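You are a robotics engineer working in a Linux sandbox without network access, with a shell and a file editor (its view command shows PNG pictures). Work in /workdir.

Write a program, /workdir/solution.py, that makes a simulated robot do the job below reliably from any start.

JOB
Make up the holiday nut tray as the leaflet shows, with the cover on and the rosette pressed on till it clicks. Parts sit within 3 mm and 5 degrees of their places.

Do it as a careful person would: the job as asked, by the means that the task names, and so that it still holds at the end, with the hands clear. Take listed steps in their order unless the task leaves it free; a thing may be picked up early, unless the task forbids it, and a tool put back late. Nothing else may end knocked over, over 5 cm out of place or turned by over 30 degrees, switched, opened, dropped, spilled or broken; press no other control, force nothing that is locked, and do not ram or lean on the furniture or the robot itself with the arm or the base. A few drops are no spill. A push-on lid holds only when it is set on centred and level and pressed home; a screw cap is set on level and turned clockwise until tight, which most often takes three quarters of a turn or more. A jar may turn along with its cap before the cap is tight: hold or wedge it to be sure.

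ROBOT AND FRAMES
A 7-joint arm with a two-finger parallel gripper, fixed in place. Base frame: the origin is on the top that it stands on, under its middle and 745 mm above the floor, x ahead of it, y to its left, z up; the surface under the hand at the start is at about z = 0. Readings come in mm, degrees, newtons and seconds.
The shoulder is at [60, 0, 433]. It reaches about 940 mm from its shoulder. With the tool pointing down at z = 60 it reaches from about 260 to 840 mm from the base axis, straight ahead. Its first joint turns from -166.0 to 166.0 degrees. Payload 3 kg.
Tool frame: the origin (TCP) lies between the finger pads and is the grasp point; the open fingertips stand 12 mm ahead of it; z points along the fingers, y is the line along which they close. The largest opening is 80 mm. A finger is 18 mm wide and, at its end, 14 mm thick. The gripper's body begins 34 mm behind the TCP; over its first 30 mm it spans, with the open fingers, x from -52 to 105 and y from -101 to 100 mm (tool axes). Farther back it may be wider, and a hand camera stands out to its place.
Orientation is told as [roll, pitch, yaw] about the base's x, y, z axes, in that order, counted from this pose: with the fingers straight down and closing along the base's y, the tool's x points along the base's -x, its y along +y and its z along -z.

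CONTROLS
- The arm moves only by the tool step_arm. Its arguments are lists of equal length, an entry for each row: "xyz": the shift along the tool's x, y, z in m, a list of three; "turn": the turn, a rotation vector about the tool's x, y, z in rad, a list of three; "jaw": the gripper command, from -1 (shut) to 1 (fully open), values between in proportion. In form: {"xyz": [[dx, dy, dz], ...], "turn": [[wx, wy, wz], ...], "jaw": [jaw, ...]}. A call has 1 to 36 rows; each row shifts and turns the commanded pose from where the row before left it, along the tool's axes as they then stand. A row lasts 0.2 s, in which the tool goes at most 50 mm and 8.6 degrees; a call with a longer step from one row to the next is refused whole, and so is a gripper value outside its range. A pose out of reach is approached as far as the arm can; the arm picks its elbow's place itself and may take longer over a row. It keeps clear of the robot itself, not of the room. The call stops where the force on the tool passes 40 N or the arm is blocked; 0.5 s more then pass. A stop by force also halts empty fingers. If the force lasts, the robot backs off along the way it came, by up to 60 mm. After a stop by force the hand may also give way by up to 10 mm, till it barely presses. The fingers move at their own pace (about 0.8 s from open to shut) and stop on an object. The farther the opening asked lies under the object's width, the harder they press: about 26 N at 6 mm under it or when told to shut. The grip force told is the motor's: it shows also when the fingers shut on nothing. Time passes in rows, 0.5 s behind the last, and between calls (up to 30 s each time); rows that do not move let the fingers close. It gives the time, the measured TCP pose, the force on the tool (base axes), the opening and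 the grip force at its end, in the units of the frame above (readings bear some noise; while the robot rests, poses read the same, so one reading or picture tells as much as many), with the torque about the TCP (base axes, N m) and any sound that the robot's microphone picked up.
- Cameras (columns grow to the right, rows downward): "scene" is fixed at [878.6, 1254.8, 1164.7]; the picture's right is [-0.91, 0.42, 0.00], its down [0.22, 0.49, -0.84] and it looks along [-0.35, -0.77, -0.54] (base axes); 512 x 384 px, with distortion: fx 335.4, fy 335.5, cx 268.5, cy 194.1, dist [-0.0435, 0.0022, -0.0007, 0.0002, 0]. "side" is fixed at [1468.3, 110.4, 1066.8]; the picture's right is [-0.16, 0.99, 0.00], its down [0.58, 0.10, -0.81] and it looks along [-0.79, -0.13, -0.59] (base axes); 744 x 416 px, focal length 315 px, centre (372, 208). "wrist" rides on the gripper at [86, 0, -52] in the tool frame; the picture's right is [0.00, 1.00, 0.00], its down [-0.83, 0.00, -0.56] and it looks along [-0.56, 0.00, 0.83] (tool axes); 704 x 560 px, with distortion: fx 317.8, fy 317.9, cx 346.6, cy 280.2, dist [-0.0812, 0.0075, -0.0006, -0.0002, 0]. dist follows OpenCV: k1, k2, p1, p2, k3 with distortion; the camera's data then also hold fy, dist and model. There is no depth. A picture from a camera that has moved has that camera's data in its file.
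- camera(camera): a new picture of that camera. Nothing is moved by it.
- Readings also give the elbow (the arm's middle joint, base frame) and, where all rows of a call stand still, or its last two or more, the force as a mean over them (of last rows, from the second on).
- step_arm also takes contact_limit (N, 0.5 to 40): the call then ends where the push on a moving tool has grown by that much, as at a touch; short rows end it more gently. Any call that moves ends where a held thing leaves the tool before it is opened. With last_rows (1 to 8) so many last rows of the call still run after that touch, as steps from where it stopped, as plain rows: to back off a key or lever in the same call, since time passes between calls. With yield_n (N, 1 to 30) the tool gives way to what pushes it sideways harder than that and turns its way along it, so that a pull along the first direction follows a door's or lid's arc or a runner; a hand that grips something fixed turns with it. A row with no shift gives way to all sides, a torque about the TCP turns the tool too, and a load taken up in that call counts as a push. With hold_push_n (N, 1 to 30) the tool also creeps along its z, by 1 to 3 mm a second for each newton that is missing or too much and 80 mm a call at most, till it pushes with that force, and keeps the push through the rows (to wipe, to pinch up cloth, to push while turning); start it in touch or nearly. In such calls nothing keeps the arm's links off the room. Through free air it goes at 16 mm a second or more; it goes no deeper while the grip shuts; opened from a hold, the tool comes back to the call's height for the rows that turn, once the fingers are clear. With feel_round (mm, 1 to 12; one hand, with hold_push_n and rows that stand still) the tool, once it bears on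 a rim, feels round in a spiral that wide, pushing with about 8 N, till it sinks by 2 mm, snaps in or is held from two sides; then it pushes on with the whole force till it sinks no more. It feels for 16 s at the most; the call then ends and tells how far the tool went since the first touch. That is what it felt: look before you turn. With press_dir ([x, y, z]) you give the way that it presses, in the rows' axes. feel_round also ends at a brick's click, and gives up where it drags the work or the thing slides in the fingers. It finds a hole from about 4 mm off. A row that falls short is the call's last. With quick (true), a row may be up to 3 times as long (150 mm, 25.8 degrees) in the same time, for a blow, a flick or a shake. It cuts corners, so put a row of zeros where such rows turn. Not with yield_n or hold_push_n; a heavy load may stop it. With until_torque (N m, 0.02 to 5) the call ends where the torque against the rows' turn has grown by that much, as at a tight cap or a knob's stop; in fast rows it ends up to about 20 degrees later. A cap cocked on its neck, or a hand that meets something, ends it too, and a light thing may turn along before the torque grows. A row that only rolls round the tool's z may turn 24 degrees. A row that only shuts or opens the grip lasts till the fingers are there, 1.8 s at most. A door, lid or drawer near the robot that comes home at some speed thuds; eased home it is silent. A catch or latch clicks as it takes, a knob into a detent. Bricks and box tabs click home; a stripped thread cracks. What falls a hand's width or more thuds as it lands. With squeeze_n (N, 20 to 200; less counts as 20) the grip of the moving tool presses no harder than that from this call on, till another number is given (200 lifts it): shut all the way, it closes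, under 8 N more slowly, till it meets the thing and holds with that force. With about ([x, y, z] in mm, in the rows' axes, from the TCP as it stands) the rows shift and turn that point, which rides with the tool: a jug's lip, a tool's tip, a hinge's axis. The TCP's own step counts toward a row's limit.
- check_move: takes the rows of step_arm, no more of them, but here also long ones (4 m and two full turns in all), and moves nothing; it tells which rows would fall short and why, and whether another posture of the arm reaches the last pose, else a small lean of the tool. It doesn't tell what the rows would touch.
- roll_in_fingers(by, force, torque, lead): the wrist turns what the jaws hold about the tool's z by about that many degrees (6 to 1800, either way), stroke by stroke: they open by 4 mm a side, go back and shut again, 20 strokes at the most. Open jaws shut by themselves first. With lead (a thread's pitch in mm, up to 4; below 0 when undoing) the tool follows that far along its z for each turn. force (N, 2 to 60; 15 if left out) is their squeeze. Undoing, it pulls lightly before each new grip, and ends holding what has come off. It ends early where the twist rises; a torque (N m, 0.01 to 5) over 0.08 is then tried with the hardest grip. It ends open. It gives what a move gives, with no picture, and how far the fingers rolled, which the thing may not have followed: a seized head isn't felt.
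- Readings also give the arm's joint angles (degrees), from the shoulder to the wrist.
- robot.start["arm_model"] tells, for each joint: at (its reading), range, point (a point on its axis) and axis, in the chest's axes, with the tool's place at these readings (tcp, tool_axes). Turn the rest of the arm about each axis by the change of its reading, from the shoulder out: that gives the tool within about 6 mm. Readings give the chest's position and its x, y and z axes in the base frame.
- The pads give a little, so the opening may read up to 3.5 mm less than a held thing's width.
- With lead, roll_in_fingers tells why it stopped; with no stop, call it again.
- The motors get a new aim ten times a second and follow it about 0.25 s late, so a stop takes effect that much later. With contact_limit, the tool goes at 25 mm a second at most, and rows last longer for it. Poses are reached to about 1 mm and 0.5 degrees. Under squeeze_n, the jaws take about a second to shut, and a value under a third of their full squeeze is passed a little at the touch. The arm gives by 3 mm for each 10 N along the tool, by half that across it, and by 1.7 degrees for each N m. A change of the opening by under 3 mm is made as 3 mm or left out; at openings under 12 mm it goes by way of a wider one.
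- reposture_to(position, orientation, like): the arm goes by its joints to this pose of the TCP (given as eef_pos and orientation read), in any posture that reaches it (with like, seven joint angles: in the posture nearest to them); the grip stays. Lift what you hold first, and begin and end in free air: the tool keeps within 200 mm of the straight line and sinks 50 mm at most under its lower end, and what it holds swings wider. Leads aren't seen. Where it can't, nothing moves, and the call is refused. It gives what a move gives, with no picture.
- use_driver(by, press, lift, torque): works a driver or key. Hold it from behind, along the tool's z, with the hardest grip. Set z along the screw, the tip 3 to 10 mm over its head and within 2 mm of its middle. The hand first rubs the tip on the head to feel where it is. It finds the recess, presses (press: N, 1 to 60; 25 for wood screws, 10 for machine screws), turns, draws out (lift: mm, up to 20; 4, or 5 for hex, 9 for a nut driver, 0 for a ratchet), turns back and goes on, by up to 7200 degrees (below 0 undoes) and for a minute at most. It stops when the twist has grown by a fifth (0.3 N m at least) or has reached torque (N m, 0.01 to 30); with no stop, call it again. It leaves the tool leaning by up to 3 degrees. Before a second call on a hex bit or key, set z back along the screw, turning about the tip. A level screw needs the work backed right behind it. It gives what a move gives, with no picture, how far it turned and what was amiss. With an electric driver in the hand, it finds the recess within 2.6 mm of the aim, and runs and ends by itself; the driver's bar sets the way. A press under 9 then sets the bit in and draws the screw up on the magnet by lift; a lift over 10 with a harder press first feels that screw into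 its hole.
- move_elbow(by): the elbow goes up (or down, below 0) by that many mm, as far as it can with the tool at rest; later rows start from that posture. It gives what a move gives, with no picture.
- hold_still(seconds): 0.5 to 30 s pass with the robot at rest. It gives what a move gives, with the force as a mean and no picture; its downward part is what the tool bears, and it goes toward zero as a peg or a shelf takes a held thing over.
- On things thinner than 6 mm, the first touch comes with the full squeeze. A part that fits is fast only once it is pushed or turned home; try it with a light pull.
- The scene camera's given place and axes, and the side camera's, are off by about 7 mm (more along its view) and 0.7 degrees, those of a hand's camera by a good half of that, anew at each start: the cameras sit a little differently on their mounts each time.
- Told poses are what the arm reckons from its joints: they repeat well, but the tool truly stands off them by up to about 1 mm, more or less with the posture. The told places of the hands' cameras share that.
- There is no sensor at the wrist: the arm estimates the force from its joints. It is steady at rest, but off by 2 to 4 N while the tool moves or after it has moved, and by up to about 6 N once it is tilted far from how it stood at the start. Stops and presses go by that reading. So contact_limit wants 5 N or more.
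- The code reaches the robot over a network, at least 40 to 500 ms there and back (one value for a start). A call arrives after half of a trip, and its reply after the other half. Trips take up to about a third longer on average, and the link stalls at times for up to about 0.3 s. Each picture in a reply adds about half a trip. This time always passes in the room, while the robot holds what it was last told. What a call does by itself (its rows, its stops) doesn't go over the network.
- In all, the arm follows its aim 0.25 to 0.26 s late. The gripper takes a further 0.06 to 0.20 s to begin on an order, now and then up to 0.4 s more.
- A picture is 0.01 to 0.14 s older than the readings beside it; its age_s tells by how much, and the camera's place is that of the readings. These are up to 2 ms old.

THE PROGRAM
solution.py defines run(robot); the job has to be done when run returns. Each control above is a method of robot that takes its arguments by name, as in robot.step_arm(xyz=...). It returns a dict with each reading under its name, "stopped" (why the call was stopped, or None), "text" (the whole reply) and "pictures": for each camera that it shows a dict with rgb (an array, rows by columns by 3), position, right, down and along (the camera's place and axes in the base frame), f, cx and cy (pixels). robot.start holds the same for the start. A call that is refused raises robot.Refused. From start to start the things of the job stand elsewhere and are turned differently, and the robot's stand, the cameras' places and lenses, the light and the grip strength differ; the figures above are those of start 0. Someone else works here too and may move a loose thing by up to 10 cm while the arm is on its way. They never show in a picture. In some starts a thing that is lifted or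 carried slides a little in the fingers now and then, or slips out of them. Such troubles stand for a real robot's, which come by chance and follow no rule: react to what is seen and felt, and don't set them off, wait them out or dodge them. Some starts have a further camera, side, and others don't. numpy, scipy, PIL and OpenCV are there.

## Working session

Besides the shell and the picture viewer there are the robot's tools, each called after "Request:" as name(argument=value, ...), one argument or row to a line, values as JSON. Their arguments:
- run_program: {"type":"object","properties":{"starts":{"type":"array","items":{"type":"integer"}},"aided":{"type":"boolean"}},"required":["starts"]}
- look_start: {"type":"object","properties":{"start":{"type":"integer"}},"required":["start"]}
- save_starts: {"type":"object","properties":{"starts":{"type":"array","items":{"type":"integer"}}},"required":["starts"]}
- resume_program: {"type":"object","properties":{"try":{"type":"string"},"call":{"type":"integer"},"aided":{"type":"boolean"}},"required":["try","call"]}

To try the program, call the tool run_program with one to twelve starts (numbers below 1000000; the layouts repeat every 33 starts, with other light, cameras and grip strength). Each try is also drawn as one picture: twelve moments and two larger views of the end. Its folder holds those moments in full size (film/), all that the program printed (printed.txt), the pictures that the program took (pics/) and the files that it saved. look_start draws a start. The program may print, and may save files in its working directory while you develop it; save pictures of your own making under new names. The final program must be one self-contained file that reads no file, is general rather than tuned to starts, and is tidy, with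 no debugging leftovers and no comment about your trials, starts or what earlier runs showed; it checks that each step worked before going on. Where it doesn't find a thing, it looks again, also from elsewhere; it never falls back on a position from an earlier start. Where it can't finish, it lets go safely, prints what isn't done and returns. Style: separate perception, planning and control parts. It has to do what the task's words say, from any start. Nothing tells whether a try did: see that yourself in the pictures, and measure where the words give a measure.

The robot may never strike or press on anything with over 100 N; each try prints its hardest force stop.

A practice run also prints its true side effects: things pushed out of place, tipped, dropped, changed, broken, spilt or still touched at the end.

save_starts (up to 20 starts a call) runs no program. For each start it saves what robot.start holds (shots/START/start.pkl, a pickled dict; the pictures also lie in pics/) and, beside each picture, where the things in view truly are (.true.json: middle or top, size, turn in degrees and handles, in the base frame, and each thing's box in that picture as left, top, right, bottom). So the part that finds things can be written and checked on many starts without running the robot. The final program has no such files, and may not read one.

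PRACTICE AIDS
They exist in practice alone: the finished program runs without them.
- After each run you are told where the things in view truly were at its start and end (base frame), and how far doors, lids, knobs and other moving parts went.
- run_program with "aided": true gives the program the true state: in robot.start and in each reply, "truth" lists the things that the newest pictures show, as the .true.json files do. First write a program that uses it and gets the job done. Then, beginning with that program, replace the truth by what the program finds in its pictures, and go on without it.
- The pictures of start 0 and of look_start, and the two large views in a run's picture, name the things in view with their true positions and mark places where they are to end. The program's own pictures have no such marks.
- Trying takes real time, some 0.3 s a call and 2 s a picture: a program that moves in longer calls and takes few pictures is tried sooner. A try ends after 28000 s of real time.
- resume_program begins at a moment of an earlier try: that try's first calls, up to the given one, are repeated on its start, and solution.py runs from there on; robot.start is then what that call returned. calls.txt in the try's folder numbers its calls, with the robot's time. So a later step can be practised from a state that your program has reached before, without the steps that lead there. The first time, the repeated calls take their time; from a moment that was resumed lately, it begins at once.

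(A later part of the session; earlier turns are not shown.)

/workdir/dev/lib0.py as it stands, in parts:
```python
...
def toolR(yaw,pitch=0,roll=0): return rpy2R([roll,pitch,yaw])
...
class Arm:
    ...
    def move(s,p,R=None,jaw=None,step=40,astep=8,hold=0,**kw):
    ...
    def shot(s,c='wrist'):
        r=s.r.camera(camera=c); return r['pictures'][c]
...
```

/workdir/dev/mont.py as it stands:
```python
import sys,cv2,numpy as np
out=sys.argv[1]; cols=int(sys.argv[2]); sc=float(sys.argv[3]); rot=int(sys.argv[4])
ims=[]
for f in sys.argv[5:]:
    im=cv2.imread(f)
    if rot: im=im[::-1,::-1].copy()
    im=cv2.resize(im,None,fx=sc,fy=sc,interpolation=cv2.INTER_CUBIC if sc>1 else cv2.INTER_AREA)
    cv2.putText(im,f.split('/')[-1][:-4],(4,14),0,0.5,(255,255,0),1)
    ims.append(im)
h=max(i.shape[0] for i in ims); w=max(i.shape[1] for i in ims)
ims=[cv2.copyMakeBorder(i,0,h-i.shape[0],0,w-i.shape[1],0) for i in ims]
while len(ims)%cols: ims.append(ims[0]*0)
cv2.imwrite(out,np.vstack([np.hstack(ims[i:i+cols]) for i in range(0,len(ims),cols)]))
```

View /workdir/pics/a.png

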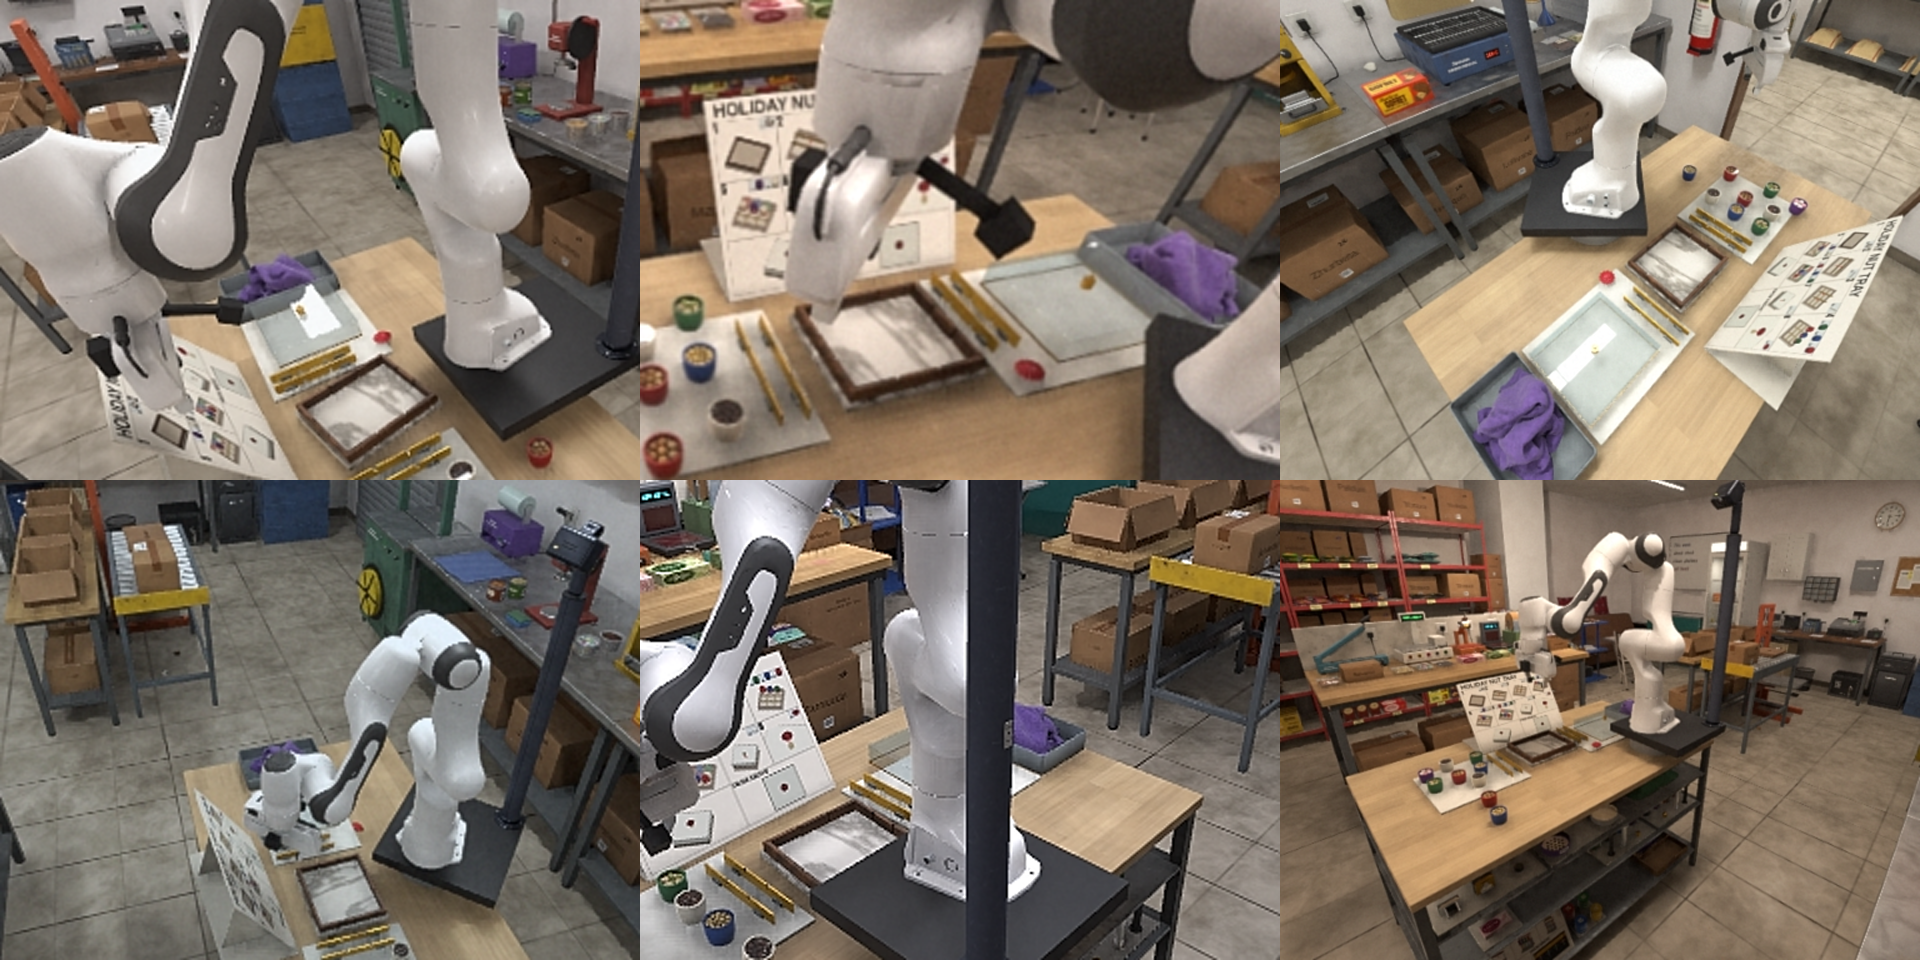

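```bash
cd /workdir
cat dev/lib0.py > solution.py; cat >> solution.py <<'E'
def run(robot):
    a=Arm(robot); T=robot.start['truth']
    get=lambda n:[t for t in T if t['name']==n]
    def say(): print('   ',{k:v for k,v in a.last.items() if k not in('truth','pictures','text','chest position','chest axes','elbow','joint angles',"joints allow a turn about the tool's z of",'eef_pos','orientation','contact_force','stopped','time')})
    def jaw(mm,**kw):
        a.move(a.p,jaw=mm/40-1,**kw); say()
    # hand seen from the scene camera
    a.move([420,380,420],toolR(90),hold=1); a.shot('scene')
    a.move([420,420,420],toolR(0),hold=1); a.shot('scene')
    a.move([400,440,380],toolR(0,0,0),hold=1); a.shot('scene')
    tr=get('marble tray')[0]; c=np.array(tr['centre'][:2]+[0]); ty=tr['yaw']+180
    ex=np.array([np.cos(np.radians(ty)),np.sin(np.radians(ty)),0]); ey=np.array([-ex[1],ex[0],0]); ez=np.array([0,0,1.])
    for name,yaw,offs,half in (('long divider',ty,[28.5*ey,-28.5*ey],99.3),('short divider',ty-90,[32*ex,-32*ex],88.8)):
      for k,(d,off) in enumerate(zip(get(name),offs)):
        p=np.array(d['centre'][:2]+[0.])
        a.move(p+130*ez,toolR(-45),jaw=-0.4,hold=1); a.shot()
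        a.move(p+30*ez,hold=1); a.shot()
        jaw(0); a.shot()
        a.move(p+90*ez,step=15,hold=1); a.shot()
        q=c+off
        a.move(q+90*ez,toolR(yaw),hold=1); a.shot()
        f=np.array([np.cos(np.radians(yaw)),np.sin(np.radians(yaw)),0])
        # far end low
        a.move(q+66*ez-1.5*f,toolR(yaw,2.6),hold=1); a.shot()
        a.move(q+56.3*ez-1.5*f,step=4,contact_limit=6); say()
        a.move(q+56.3*ez+1.5*f,step=1.5,hold=2); say(); a.shot()
        a.move(q+51*ez+1.0*f,toolR(yaw),step=2,contact_limit=8); say()
        a.move(q+44*ez,step=3,contact_limit=8); say()
        a.move(q+32*ez,step=3,contact_limit=8); say(); a.shot()
        jaw(22); a.move(a.p+[0,0,80],hold=1); a.shot()
    for name,cell in (('hazelnut cup',(-64,57)),('chickpea cup',(0,57)),('raisin cup',(-64,0))):
        d=sorted(get(name),key=lambda t:np.hypot(*t['centre'][:2]))[0]; p=np.array(d['centre']); 
        a.move(p+[0,0,110],toolR(20),jaw=0.8,hold=1); a.shot()
        a.move(p+[0,0,19-1],hold=1); a.shot(); jaw(0); a.shot()
        a.move(p+[0,0,90],step=15,hold=1); a.shot()
        q=c+cell[0]*ex+cell[1]*ey
        a.move(q+105*ez,toolR(ty-42),hold=1); a.shot()
        a.move(q+58*ez,step=15,hold=1); a.shot()
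        a.move(q+47*ez,step=3,contact_limit=5); say(); jaw(56); a.move(a.p+[0,0,80],hold=1); a.shot()
    d=get('tray cover')[0]; p=np.array(d['centre'][:2]+[0.])
    a.move([400,-150,170],toolR(45),hold=1)
    a.move(p+130*ez,toolR(45),jaw=0,hold=1); a.shot()
    a.move(p+66*ez,hold=1); a.shot(); jaw(0); a.shot()
    a.move(p+125*ez,step=10,hold=1); a.shot()
    a.move([380,-150,125],hold=0)
    a.move(c+125*ez,toolR(45+ty-(d['yaw']+180)),step=25,hold=1); a.shot()
    a.move(c+100*ez,step=10,hold=1); a.shot()
    a.move(c+68*ez,step=4,contact_limit=8); say(); a.shot(); jaw(40); a.move(a.p+[0,0,70],hold=1); a.shot()
    d=get('rosette')[0]; p=np.array(d['centre'][:2]+[0.])
    a.move([400,0,140],toolR(150),hold=1)
    a.move(p+70*ez,toolR(170),jaw=0.7,hold=1); a.shot()
    a.move(p+20*ez,hold=1); a.shot(); jaw(0); a.shot()
    a.move(p+60*ez,step=10,hold=1); a.shot()
    a.move([380,0,110],hold=0)
    a.move(c+110*ez,hold=1); a.shot()
    a.move(c+98*ez,hold=1); a.shot()
    a.move(c+75*ez,step=3,contact_limit=30); say(); print(a.last['text']); a.shot(); jaw(70); a.move(a.p+[0,0,70],hold=1); a.shot()
    a.move([430,0,200],toolR(90,30),hold=1); a.shot()
E
```

```text
(no output)
```

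Request:
run_program(
  starts=[6],
  aided=true,
)

```text
start 6: the program ran to its end; ended at 182 s after 182 calls; force stops 0; side effects: none; picture: runs/006_start6/film.png
truly, at the start (base frame, mm): marble tray middle [468.0, 10.0, 18.0], turned -133.0 degrees; long divider middle [605.0, 159.0, 19.0], turned -45.0 degrees; short divider middle [381.0, -115.0, 19.0], turned -45.0 degrees; long divider middle [578.0, 132.0, 19.0], turned -45.0 degrees; short divider middle [354.0, -142.0, 19.0], turned -45.0 degrees; hazelnut cup middle [711.0, 265.0, 27.0], turned -135.0 degrees; chickpea cup middle [577.0, 451.0, 19.0], turned -67.0 degrees; pistachio cup middle [745.0, 112.0, 27.0], turned -101.0 degrees; raisin cup middle [595.0, 268.0, 27.0], turned -135.0 degrees; turkish delight cup middle [734.0, 398.0, 27.0], turned -21.0 degrees; raisin cup middle [771.0, 205.0, 27.0], turned -135.0 degrees; pistachio cup middle [778.0, 314.0, 27.0], turned -144.0 degrees; chickpea cup middle [676.0, 197.0, 27.0], turned 23.0 degrees; hazelnut cup middle [633.0, 354.0, 27.0], turned -131.0 degrees; tray cover middle [223.0, -223.0, 42.0], turned -135.0 degrees; rosette middle [268.0, -29.0, 19.0], turned -135.0 degrees
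truly, at the end (base frame, mm): marble tray middle [468.0, 10.0, 18.0], turned -133.0 degrees; long divider middle [447.0, 29.0, 25.0], turned 47.0 degrees; short divider middle [490.0, 33.0, 25.0], turned -43.0 degrees; long divider middle [489.0, -10.0, 25.0], turned 47.0 degrees; short divider middle [446.0, -14.0, 25.0], turned -43.0 degrees; hazelnut cup middle [711.0, 265.0, 27.0], turned -135.0 degrees; chickpea cup middle [577.0, 451.0, 19.0], turned -67.0 degrees; pistachio cup middle [745.0, 112.0, 27.0], turned -101.0 degrees; raisin cup middle [423.0, -36.0, 33.0], turned -149.0 degrees; turkish delight cup middle [734.0, 397.0, 27.0], turned -21.0 degrees; raisin cup middle [771.0, 204.0, 27.0], turned -135.0 degrees; pistachio cup middle [778.0, 314.0, 27.0], turned -144.0 degrees; chickpea cup middle [426.0, 49.0, 33.0], turned 9.0 degrees; hazelnut cup middle [383.0, 1.0, 33.0], turned -146.0 degrees; tray cover middle [467.0, 11.0, 48.0], turned -133.0 degrees; rosette middle [467.0, 11.0, 85.0], turned -135.0 degrees
[-0.2, 0.7, 0.1] 67.7 None [-36.4, 29.9, 10.6, 156.9, -141.0, 8.4, -56.1] [] 163.9
move [268. -29.  20.] [  0.   0. 170.] -> [268.9, -29.9, 20.4] [0.0, 0.2, 170.0] [-0.9, -1.6, 3.7] 67.3 None [-40.6, 41.7, 13.2, 151.5, -145.2, 15.3, -54.6] [] 165.2
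move [268. -29.  20.] [  0.   0. 170.] -> [268.3, -29.0, 20.3] [0.0, 0.2, 170.1] [0.3, -0.6, 6.6] 39.9 None [-40.6, 41.7, 13.2, 151.6, -145.1, 15.3, -54.6] [] 167.0
    {'mean force': [-0.3, -1.03, 4.78], 'ft_torque': [0.06, 0.07, -0.01], 'finger_gap': 39.9, 'finger_force': 27.9}
move [268. -29.  60.] [  0.   0. 170.] -> [268.1, -28.8, 59.7] [0.0, 0.2, 170.0] [-1.5, 0.7, -0.1] 39.9 None [-38.4, 32.5, 12.0, 156.0, -141.5, 10.3, -56.3] [] 168.8
move [380.   0. 110.] [  0.   0. 170.] -> [380.5, 0.0, 110.0] [0.0, 0.3, 170.1] [-1.1, 0.8, -0.1] 39.9 None [-16.9, 20.6, 2.0, 158.9, -67.0, 0.7, -118.1] [] 170.6
move [468.  10. 110.] [  0.   0. 170.] -> [467.9, 10.8, 109.6] [-0.1, 0.2, 170.2] [-2.4, 0.5, 0.9] 39.9 None [-27.5, 26.2, 19.2, 147.6, -48.6, 11.0, -132.3] [] 172.0
move [468.  10.  98.] [  0.   0. 170.] -> [467.9, 10.7, 97.6] [-0.1, 0.2, 170.2] [-1.8, -1.6, 0.8] 39.9 None [-25.0, 28.3, 16.3, 146.4, -51.2, 9.7, -130.0] [] 173.1
move [468.  10.  75.] [  0.   0. 170.] -> [468.3, 10.4, 84.5] [0.0, 0.5, 170.2] [-8.3, -1.0, 29.9] 39.9 None [-21.8, 30.7, 12.6, 144.9, -54.4, 7.8, -126.9] [] 175.4
    {'ft_torque': [0.13, -0.06, -0.07], 'finger_gap': 39.9, 'finger_force': 27.6, 'heard': 'snap'}
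time: 175.4
eef_pos: [468.3, 10.4, 84.5]
orientation: [0.0, 0.5, 170.2]
contact_force: [-8.3, -1.0, 29.9]
ft_torque: [0.13, -0.06, -0.07]
finger_gap: 39.9
finger_force: 27.6
joint angles: [-21.8, 30.7, 12.6, 144.9, -54.4, 7.8, -126.9]
elbow: [281.1, -69.0, 664.0]
joints allow a turn about the tool's z of: [340.0, -90.0]
chest position: [-0.3, -0.1, 433.0]
chest axes: [[1.0, 0.0, 0.0005], [0.0, 1.0, 0.0], [-0.0005, 0.0, 1.0]]
heard: snap
move [468.  10.  75.] [  0.   0. 170.] -> [468.1, 10.4, 84.4] [0.0, 0.5, 170.2] [-1.5, 0.3, 0.2] 70.0 None [-21.8, 30.6, 12.6, 144.9, -54.5, 7.8, -126.8] [] 177.3
    {'mean force': [-1.73, 0.19, 0.5], 'ft_torque': [0.05, -0.11, -0.02], 'finger_gap': 70.0, 'finger_force': 0.1}
move [468.  10. 145.] [  0.   0. 170.] -> [467.5, 10.7, 144.8] [0.3, 0.1, 170.2] [-1.5, -0.3, -0.5] 70.0 None [-35.3, 19.7, 28.7, 150.7, -39.8, 15.1, -139.4] [] 178.5
move [430.   0. 200.] [ 0. 30. 90.] -> [430.0, 0.3, 199.6] [-0.2, 30.0, 90.1] [-1.2, 0.4, -0.8] 70.0 None [-5.0, 4.1, 12.3, 154.5, -54.2, 39.0, -34.7] [] 181.6
```

```bash
cd /workdir; d=$(ls -d runs/* | tail -1); echo $d; sed -E 's/\[[-0-9., ]+\] \[\] / /; s/^move//' $d/printed.txt | cut -c1-330 | sed -n '4,42p;74,160p' | grep -v "^    {'ft_torque': \[[-0-9., ]*\], 'finger_gap': [0-9.]*, 'finger_force': [-0-9.]*}$"
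```

```text
runs/006_start6
 [605. 159. 130.] [  0.   0. -45.] -> [605.1, 158.9, 129.8] [0.0, 0.2, -44.7] [-2.4, 0.3, -0.3] 24.1 None  10.9
 [605. 159.  30.] [  0.   0. -45.] -> [604.5, 158.3, 30.4] [0.0, 0.1, -45.1] [-1.4, 0.6, -0.9] 24.1 None  12.4
 [605. 159.  30.] [  0.   0. -45.] -> [605.3, 159.1, 30.4] [0.0, 0.1, -45.1] [-0.9, 0.9, 0.0] 2.3 None  13.6
    {'mean force': [-1.04, 0.81, -0.21], 'ft_torque': [0.07, -0.12, -0.02], 'finger_gap': 2.3, 'finger_force': 27.9}
 [605. 159.  90.] [  0.   0. -45.] -> [605.0, 159.0, 90.3] [0.0, 0.1, -45.1] [-0.9, 0.1, -0.2] 2.3 None  15.3
 [447.2  29.4  90. ] [ 0.  0. 47.] -> [446.9, 29.6, 90.1] [-0.2, 0.0, 46.8] [-2.1, 0.6, -0.6] 2.3 None  18.8
 [446.1  28.3  66. ] [ 0.   2.6 47. ] -> [445.6, 27.8, 66.4] [0.0, 2.4, 46.9] [-1.0, -0.4, -0.3] 2.3 None  19.9
 [446.1  28.3  56.3] [ 0.   2.6 47. ] -> [445.9, 27.7, 56.8] [0.0, 2.3, 47.0] [-2.6, 0.7, 0.3] 2.3 None  21.2
 [448.2  30.5  56.3] [ 0.   2.6 47. ] -> [447.5, 30.0, 56.8] [0.0, 2.4, 46.9] [-1.3, 0.4, -0.5] 2.3 None  22.6
    {'mean force': [-1.33, 0.39, -0.53], 'ft_torque': [0.02, -0.16, -0.09], 'finger_gap': 2.3, 'finger_force': 28.1}
 [447.8  30.2  51. ] [ 0.  0. 47.] -> [447.2, 29.8, 50.8] [-0.1, 0.0, 46.9] [-2.9, 0.3, 0.4] 2.3 None  24.0
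 [447.2  29.4  44. ] [ 0.  0. 47.] -> [447.0, 29.5, 44.4] [0.0, 0.0, 47.0] [-3.5, 2.0, 1.7] 2.3 None  25.2
 [447.2  29.4  32. ] [ 0.  0. 47.] -> [446.4, 29.5, 36.4] [-0.1, 0.0, 46.9] [-2.9, 1.0, 0.2] 2.3 stopped in row 4: the force on the tool changed by as much as was asked; the commanded pose now lies on the row's line, as far along as the tool got  26.7
    {'ft_torque': [0.02, -0.2, 0.03], 'finger_gap': 2.3, 'finger_force': 28.2, 'stopped in row 4': "the force on the tool changed by as much as was asked; the commanded pose now lies on the row's line, as far along as the tool got"}
 [446.4  29.5  36.4] [-0.1  0.  46.9] -> [446.4, 29.5, 36.4] [-0.1, 0.0, 46.9] [-2.0, 0.2, 0.1] 22.4 None  28.0
    {'mean force': [-2.15, 0.44, 0.32], 'ft_torque': [0.06, -0.19, 0.02], 'finger_gap': 22.4, 'finger_force': 0.0}
 [446.4  29.5 116.4] [-0.1  0.  46.9] -> [447.3, 29.3, 116.0] [-0.1, 0.0, 46.9] [-1.1, -0.2, 0.3] 22.4 None  29.2
 [578. 132. 130.] [  0.   0. -45.] -> [578.2, 131.9, 129.2] [-0.2, 0.3, -44.9] [-2.1, 0.0, -0.2] 22.4 None  32.5
 [578. 132.  30.] [  0.   0. -45.] -> [578.4, 131.8, 30.0] [-0.2, 0.3, -44.8] [-1.7, 0.3, 0.1] 22.4 None  34.1
 [578. 132.  30.] [  0.   0. -45.] -> [578.3, 131.7, 30.0] [-0.2, 0.3, -44.8] [-1.8, 0.4, 0.1] 2.6 None  35.2
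    {'mean force': [-1.75, 0.35, 0.12], 'ft_torque': [0.03, -0.22, -0.06], 'finger_gap': 2.6, 'finger_force': 27.8}
 [578. 132.  90.] [  0.   0. -45.] -> [578.3, 131.8, 89.3] [0.0, 0.2, -44.8] [-1.3, -0.3, -0.4] 2.6 None  36.9
 [488.8  -9.4  90. ] [ 0.  0. 47.] -> [489.7, -9.7, 89.8] [0.0, -0.2, 46.9] [-1.0, 0.8, -0.6] 2.6 None  40.2
 [487.8 -10.5  66. ] [ 0.   2.6 47. ] -> [488.5, -11.2, 65.6] [0.1, 2.7, 47.4] [-2.8, 0.6, 0.5] 2.6 None  41.4
 [487.8 -10.5  56.3] [ 0.   2.6 47. ] -> [488.9, -11.3, 55.9] [0.1, 2.7, 47.4] [-1.8, 0.9, 0.2] 2.6 None  42.7
 [489.9  -8.3  56.3] [ 0.   2.6 47. ] -> [490.2, -9.3, 55.9] [0.1, 2.7, 47.4] [-3.0, -1.0, 0.1] 2.6 None  44.0
    {'mean force': [-2.82, -0.87, 0.23], 'ft_torque': [-0.02, -0.09, 0.05], 'finger_gap': 2.6, 'finger_force': 28.0}
 [489.5  -8.7  51. ] [ 0.  0. 47.] -> [489.8, -9.6, 50.8] [0.4, -0.1, 47.1] [-4.7, -2.2, 0.9] 2.6 None  45.4
 [488.8  -9.4  44. ] [ 0.  0. 47.] -> [489.7, -9.7, 43.6] [0.3, -0.1, 47.1] [-2.0, 0.4, -0.8] 2.6 None  46.5
 [488.8  -9.4  32. ] [ 0.  0. 47.] -> [489.7, -9.5, 35.7] [0.3, -0.1, 47.1] [-2.1, 0.2, 0.1] 2.6 stopped in row 4: the force on the tool changed by as much as was asked; the commanded pose now lies on the row's line, as far along as the tool got  48.1
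    {'ft_torque': [-0.06, -0.2, -0.08], 'finger_gap': 2.6, 'finger_force': 27.7, 'stopped in row 4': "the force on the tool changed by as much as was asked; the commanded pose now lies on the row's line, as far along as the tool got"}
 [489.7  -9.5  35.7] [ 0.3 -0.1 47.1] -> [489.6, -9.5, 35.6] [0.3, -0.1, 47.1] [-1.7, 0.2, -0.3] 21.4 None  49.4
    {'mean force': [-1.77, 0.15, -0.21], 'ft_torque': [-0.03, -0.23, -0.05], 'finger_gap': 21.4, 'finger_force': 0.0}
    {'mean force': [-2.74, 2.47, 1.03], 'ft_torque': [-0.05, -0.09, 0.07], 'finger_gap': 2.6, 'finger_force': 27.8}
 [446.9 -14.1  51. ] [  0.   0. -43.] -> [445.4, -13.8, 51.2] [0.1, 0.1, -42.9] [-3.2, 2.9, 1.1] 2.6 None  84.7
 [446.2 -13.4  44. ] [  0.   0. -43.] -> [445.4, -14.0, 43.8] [0.1, 0.1, -43.0] [-0.7, 1.1, 0.1] 2.6 None  85.9
 [446.2 -13.4  32. ] [  0.   0. -43.] -> [445.7, -13.6, 35.1] [0.1, 0.0, -42.9] [-1.6, 0.0, -0.4] 2.6 stopped in row 4: the force on the tool changed by as much as was asked; the commanded pose now lies on the row's line, as far along as the tool got  87.5
    {'ft_torque': [0.01, -0.13, 0.01], 'finger_gap': 2.6, 'finger_force': 28.1, 'stopped in row 4': "the force on the tool changed by as much as was asked; the commanded pose now lies on the row's line, as far along as the tool got"}
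 [445.7 -13.6  35.1] [  0.1   0.  -42.9] -> [445.6, -13.6, 35.0] [0.1, 0.1, -42.9] [-1.5, -0.1, -0.3] 21.4 None  88.8
    {'mean force': [-1.5, -0.07, -0.25], 'ft_torque': [0.01, -0.13, 0.0], 'finger_gap': 21.4, 'finger_force': 0.0}
 [445.7 -13.6 115.1] [  0.1   0.  -42.9] -> [445.6, -14.0, 115.3] [0.1, 0.0, -42.9] [-1.5, -0.1, 0.0] 21.4 None  90.0
 [633. 354. 137.] [ 0.  0. 20.] -> [632.8, 353.8, 137.4] [0.1, 0.1, 20.0] [-2.6, -0.2, -0.1] 71.9 None  93.2
 [633. 354.  45.] [ 0.  0. 20.] -> [633.6, 353.0, 45.3] [0.2, 0.0, 19.9] [-1.4, 0.0, -1.1] 71.9 None  94.7
 [633. 354.  45.] [ 0.  0. 20.] -> [633.7, 353.1, 45.5] [0.2, 0.0, 19.9] [-1.2, 0.3, -0.8] 43.9 None  96.3
    {'mean force': [-1.26, 0.15, -0.87], 'ft_torque': [0.12, -0.08, -0.03], 'finger_gap': 43.9, 'finger_force': 27.0}
 [633. 354. 117.] [ 0.  0. 20.] -> [633.3, 353.5, 117.3] [0.2, 0.0, 19.9] [-0.8, 0.7, -0.9] 43.9 None  98.3
 [382.7   2.1 105. ] [0. 0. 5.] -> [382.3, 1.1, 105.0] [0.1, -0.3, 5.3] [-1.4, 0.2, 0.0] 43.9 None  101.4
 [382.7   2.1  58. ] [0. 0. 5.] -> [383.1, 1.2, 56.8] [0.1, -0.3, 5.3] [-2.1, 1.4, 0.2] 43.9 None  103.1
 [382.7   2.1  47. ] [0. 0. 5.] -> [382.8, 1.1, 51.5] [0.1, -0.3, 5.3] [-1.3, 0.3, 2.0] 43.9 stopped in row 4: the force on the tool changed by as much as was asked; the commanded pose now lies on the row's line, as far along as the tool got  104.6
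    {'ft_torque': [-0.07, -0.03, -0.08], 'finger_gap': 43.9, 'finger_force': 26.7, 'stopped in row 4': "the force on the tool changed by as much as was asked; the commanded pose now lies on the row's line, as far along as the tool got"}
 [382.8   1.1  51.5] [ 0.1 -0.3  5.3] -> [382.8, 1.1, 51.4] [0.1, -0.3, 5.3] [-1.1, 0.4, 0.2] 55.8 None  105.6
    {'mean force': [-1.09, 0.41, 0.37], 'ft_torque': [-0.09, -0.03, -0.09], 'finger_gap': 55.8, 'finger_force': 0.1}
 [382.8   1.1 131.5] [ 0.1 -0.3  5.3] -> [382.6, 1.2, 131.4] [0.1, -0.3, 5.3] [-0.3, 0.7, -0.5] 55.8 None  106.8
 [676. 197. 137.] [ 0.  0. 20.] -> [677.6, 197.0, 136.0] [0.1, 0.2, 19.8] [-1.5, 0.2, -0.3] 71.9 None  109.5
 [676. 197.  45.] [ 0.  0. 20.] -> [677.0, 196.2, 43.4] [0.1, 0.1, 19.7] [-0.9, -0.6, 0.1] 71.9 None  111.0
 [676. 197.  45.] [ 0.  0. 20.] -> [677.2, 196.2, 43.6] [0.1, 0.1, 19.7] [-1.0, -0.4, 0.4] 43.6 None  112.8
    {'mean force': [-1.0, -0.54, 0.28], 'ft_torque': [0.22, -0.06, -0.06], 'finger_gap': 43.6, 'finger_force': 26.9}
 [676. 197. 117.] [ 0.  0. 20.] -> [677.3, 196.2, 115.7] [0.1, 0.1, 19.7] [-2.2, -0.5, -0.7] 43.6 None  114.8
 [426.3  48.9 105. ] [0. 0. 5.] -> [426.9, 49.4, 104.7] [-0.3, 0.3, 5.0] [-2.2, 0.8, -0.7] 43.6 None  117.3
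 [426.3  48.9  58. ] [0. 0. 5.] -> [427.0, 49.2, 57.4] [-0.3, 0.2, 5.0] [-0.1, -0.1, -0.6] 43.6 None  119.0
 [426.3  48.9  47. ] [0. 0. 5.] -> [426.6, 48.9, 49.5] [-0.3, 0.3, 5.0] [-1.6, -0.8, 0.8] 43.6 stopped in row 4: the force on the tool changed by as much as was asked; the commanded pose now lies on the row's line, as far along as the tool got  120.6
    {'ft_torque': [0.14, -0.22, 0.01], 'finger_gap': 43.6, 'finger_force': 26.8, 'stopped in row 4': "the force on the tool changed by as much as was asked; the commanded pose now lies on the row's line, as far along as the tool got"}
 [426.6  48.9  49.5] [-0.3  0.3  5. ] -> [426.5, 48.9, 49.4] [-0.3, 0.3, 5.0] [-1.8, -0.5, 0.6] 55.8 None  121.6
    {'mean force': [-1.87, -0.6, 0.64], 'ft_torque': [0.12, -0.22, 0.01], 'finger_gap': 55.8, 'finger_force': 0.1}
 [426.6  48.9 129.5] [-0.3  0.3  5. ] -> [426.5, 49.1, 129.3] [-0.3, 0.2, 5.0] [-1.2, 1.1, -0.9] 55.8 None  122.8
 [595. 268. 137.] [ 0.  0. 20.] -> [596.2, 267.6, 138.6] [0.1, -0.3, 19.6] [-2.7, -0.5, -0.5] 71.6 None  125.1
 [595. 268.  45.] [ 0.  0. 20.] -> [596.4, 267.4, 45.8] [0.2, -0.4, 19.5] [-1.5, -0.5, -0.8] 71.6 None  126.6
 [595. 268.  45.] [ 0.  0. 20.] -> [596.5, 267.5, 46.1] [0.2, -0.4, 19.5] [-2.0, -0.4, -0.2] 43.9 None  128.4
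    {'mean force': [-1.76, -0.42, -0.36], 'ft_torque': [0.09, -0.26, -0.07], 'finger_gap': 43.9, 'finger_force': 28.0}
 [595. 268. 117.] [ 0.  0. 20.] -> [595.8, 267.3, 118.1] [0.2, -0.4, 19.5] [-1.9, 0.1, -0.6] 43.9 None  130.4
 [424.4 -36.8 105. ] [0. 0. 5.] -> [423.4, -36.4, 104.9] [0.1, 0.0, 4.7] [-1.9, 0.6, -0.5] 43.9 None  133.4
 [424.4 -36.8  58. ] [0. 0. 5.] -> [423.8, -36.3, 57.7] [0.2, 0.0, 4.7] [-2.5, 0.8, 1.0] 43.9 None  135.1
 [424.4 -36.8  47. ] [0. 0. 5.] -> [424.7, -36.6, 52.2] [0.2, 0.0, 4.7] [-1.6, 0.2, 0.8] 43.9 stopped in row 4: the force on the tool changed by as much as was asked; the commanded pose now lies on the row's line, as far along as the tool got  136.7
    {'ft_torque': [0.07, -0.16, -0.05], 'finger_gap': 43.9, 'finger_force': 27.5, 'stopped in row 4': "the force on the tool changed by as much as was asked; the commanded pose now lies on the row's line, as far along as the tool got"}
 [424.7 -36.6  52.2] [0.2 0.  4.7] -> [424.2, -35.7, 52.0] [0.2, 0.0, 4.7] [-1.5, -0.3, 0.3] 55.8 None  137.7
    {'mean force': [-1.43, -0.21, 0.55], 'ft_torque': [0.12, -0.17, -0.02], 'finger_gap': 55.8, 'finger_force': 0.0}
 [424.7 -36.6 132.2] [0.2 0.  4.7] -> [423.7, -36.3, 132.6] [0.1, 0.0, 4.8] [-1.2, 0.6, 0.5] 55.8 None  138.8
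 [ 400. -150.  170.] [ 0.  0. 45.] -> [398.7, -149.8, 169.7] [-0.1, -0.3, 44.8] [-1.4, 0.9, 0.7] 55.8 None  140.9
 [ 223. -223.  130.] [ 0.  0. 45.] -> [221.3, -222.5, 129.1] [-0.1, -0.3, 44.9] [-1.3, 1.1, 0.5] 39.9 None  142.7
 [ 223. -223.   66.] [ 0.  0. 45.] -> [221.7, -222.7, 65.6] [-0.1, -0.2, 44.9] [-2.2, 0.9, 7.6] 40.3 None  144.1
 [ 223. -223.   66.] [ 0.  0. 45.] -> [221.6, -222.7, 65.6] [0.0, -0.2, 44.9] [0.3, 0.6, 1.8] 17.5 None  145.2
    {'mean force': [-0.23, 0.29, 1.57], 'ft_torque': [-0.23, -0.15, -0.05], 'finger_gap': 17.5, 'finger_force': 27.8}
 [ 223. -223.  125.] [ 0.  0. 45.] -> [221.7, -222.6, 124.0] [0.0, -0.2, 44.9] [-1.4, -0.2, -1.8] 17.5 None  147.3
 [ 380. -150.  125.] [ 0.  0. 45.] -> [378.6, -149.5, 124.3] [-0.1, -0.2, 44.9] [-1.3, 0.5, -1.7] 17.5 None  149.2
 [468.  10. 125.] [ 0.  0. 47.] -> [466.6, 10.2, 124.6] [-0.1, -0.2, 46.9] [-1.7, -0.5, -0.3] 17.5 None  151.6
 [468.  10. 100.] [ 0.  0. 47.] -> [466.6, 9.7, 100.0] [-0.1, -0.1, 46.9] [-2.8, 0.0, -0.4] 17.5 None  153.1
 [468.  10.  68.] [ 0.  0. 47.] -> [466.7, 9.7, 71.2] [0.0, -0.1, 46.8] [-1.2, -1.1, 0.9] 17.5 stopped in row 8: the force on the tool changed by as much as was asked; the commanded pose now lies on the row's line, as far along as the tool got  155.7
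    {'ft_torque': [0.02, -0.23, -0.02], 'finger_gap': 17.5, 'finger_force': 27.4, 'stopped in row 8': "the force on the tool changed by as much as was asked; the commanded pose now lies on the row's line, as far along as the tool got"}
 [466.7   9.7  71.2] [-0.  -0.1 46.8] -> [466.7, 9.6, 71.2] [0.0, -0.1, 46.8] [-2.5, 0.4, -0.3] 39.6 None  157.0
    {'mean force': [-2.38, 0.33, -0.26], 'ft_torque': [0.16, -0.17, 0.04], 'finger_gap': 39.6, 'finger_force': 0.0}
 [466.7   9.7 141.2] [-0.  -0.1 46.8] -> [466.6, 10.4, 141.3] [-0.1, -0.1, 46.8] [-1.6, -0.2, -0.1] 39.6 None  158.2
 [400.   0. 140.] [  0.   0. 150.] -> [400.0, 0.8, 139.7] [-0.1, 0.2, 150.3] [-0.6, 0.1, -0.2] 39.6 None  161.7
 [268. -29.  70.] [  0.   0. 170.] -> [268.4, -29.3, 69.9] [0.1, 0.2, 170.1] [-0.2, 0.7, 0.1] 67.7 None  163.9
 [268. -29.  20.] [  0.   0. 170.] -> [268.9, -29.9, 20.4] [0.0, 0.2, 170.0] [-0.9, -1.6, 3.7] 67.3 None  165.2
 [268. -29.  20.] [  0.   0. 170.] -> [268.3, -29.0, 20.3] [0.0, 0.2, 170.1] [0.3, -0.6, 6.6] 39.9 None  167.0
    {'mean force': [-0.3, -1.03, 4.78], 'ft_torque': [0.06, 0.07, -0.01], 'finger_gap': 39.9, 'finger_force': 27.9}
 [268. -29.  60.] [  0.   0. 170.] -> [268.1, -28.8, 59.7] [0.0, 0.2, 170.0] [-1.5, 0.7, -0.1] 39.9 None  168.8
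 [380.   0. 110.] [  0.   0. 170.] -> [380.5, 0.0, 110.0] [0.0, 0.3, 170.1] [-1.1, 0.8, -0.1] 39.9 None  170.6
 [468.  10. 110.] [  0.   0. 170.] -> [467.9, 10.8, 109.6] [-0.1, 0.2, 170.2] [-2.4, 0.5, 0.9] 39.9 None  172.0
 [468.  10.  98.] [  0.   0. 170.] -> [467.9, 10.7, 97.6] [-0.1, 0.2, 170.2] [-1.8, -1.6, 0.8] 39.9 None  173.1
 [468.  10.  75.] [  0.   0. 170.] -> [468.3, 10.4, 84.5] [0.0, 0.5, 170.2] [-8.3, -1.0, 29.9] 39.9 None  175.4
    {'ft_torque': [0.13, -0.06, -0.07], 'finger_gap': 39.9, 'finger_force': 27.6, 'heard': 'snap'}
time: 175.4
eef_pos: [468.3, 10.4, 84.5]
orientation: [0.0, 0.5, 170.2]
contact_force: [-8.3, -1.0, 29.9]
ft_torque: [0.13, -0.06, -0.07]
finger_gap: 39.9
finger_force: 27.6
joint angles: [-21.8, 30.7, 12.6, 144.9, -54.4, 7.8, -126.9]
elbow: [281.1, -69.0, 664.0]
joints allow a turn about the tool's z of: [340.0, -90.0]
chest position: [-0.3, -0.1, 433.0]
chest axes: [[1.0, 0.0, 0.0005], [0.0, 1.0, 0.0], [-0.0005, 0.0, 1.0]]
heard: snap
 [468.  10.  75.] [  0.   0. 170.] -> [468.1, 10.4, 84.4] [0.0, 0.5, 170.2] [-1.5, 0.3, 0.2] 70.0 None  177.3
    {'mean force': [-1.73, 0.19, 0.5], 'ft_torque': [0.05, -0.11, -0.02], 'finger_gap': 70.0, 'finger_force': 0.1}
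 [468.  10. 145.] [  0.   0. 170.] -> [467.5, 10.7, 144.8] [0.3, 0.1, 170.2] [-1.5, -0.3, -0.5] 70.0 None  178.5
```

```bash
cd /workdir; P=runs/006_start6/pics; F=($(ls $P/*wrist.png)); echo ${#F[@]}; python3 dev/mont.py pics/a.png 3 0.9 1 ${F[3]} ${F[4]} ${F[6]} ${F[7]} ${F[9]} ${F[22]} ${F[24]} ${F[25]} ${F[36]};  python3 dev/mont.py pics/b.png 3 0.9 1 ${F[37]} ${F[40]} ${F[56]} ${F[57]} ${F[58]} ${F[61]} ${F[62]} ${F[63]} ${F[65]} ${F[66]} ${F[69]} ${F[71]}; S=($(ls $P/*scene.png)); python3 dev/mont.py pics/c.png 3 1.25 0 ${S[1]} ${S[2]} ${S[3]}
```

```text
75
```

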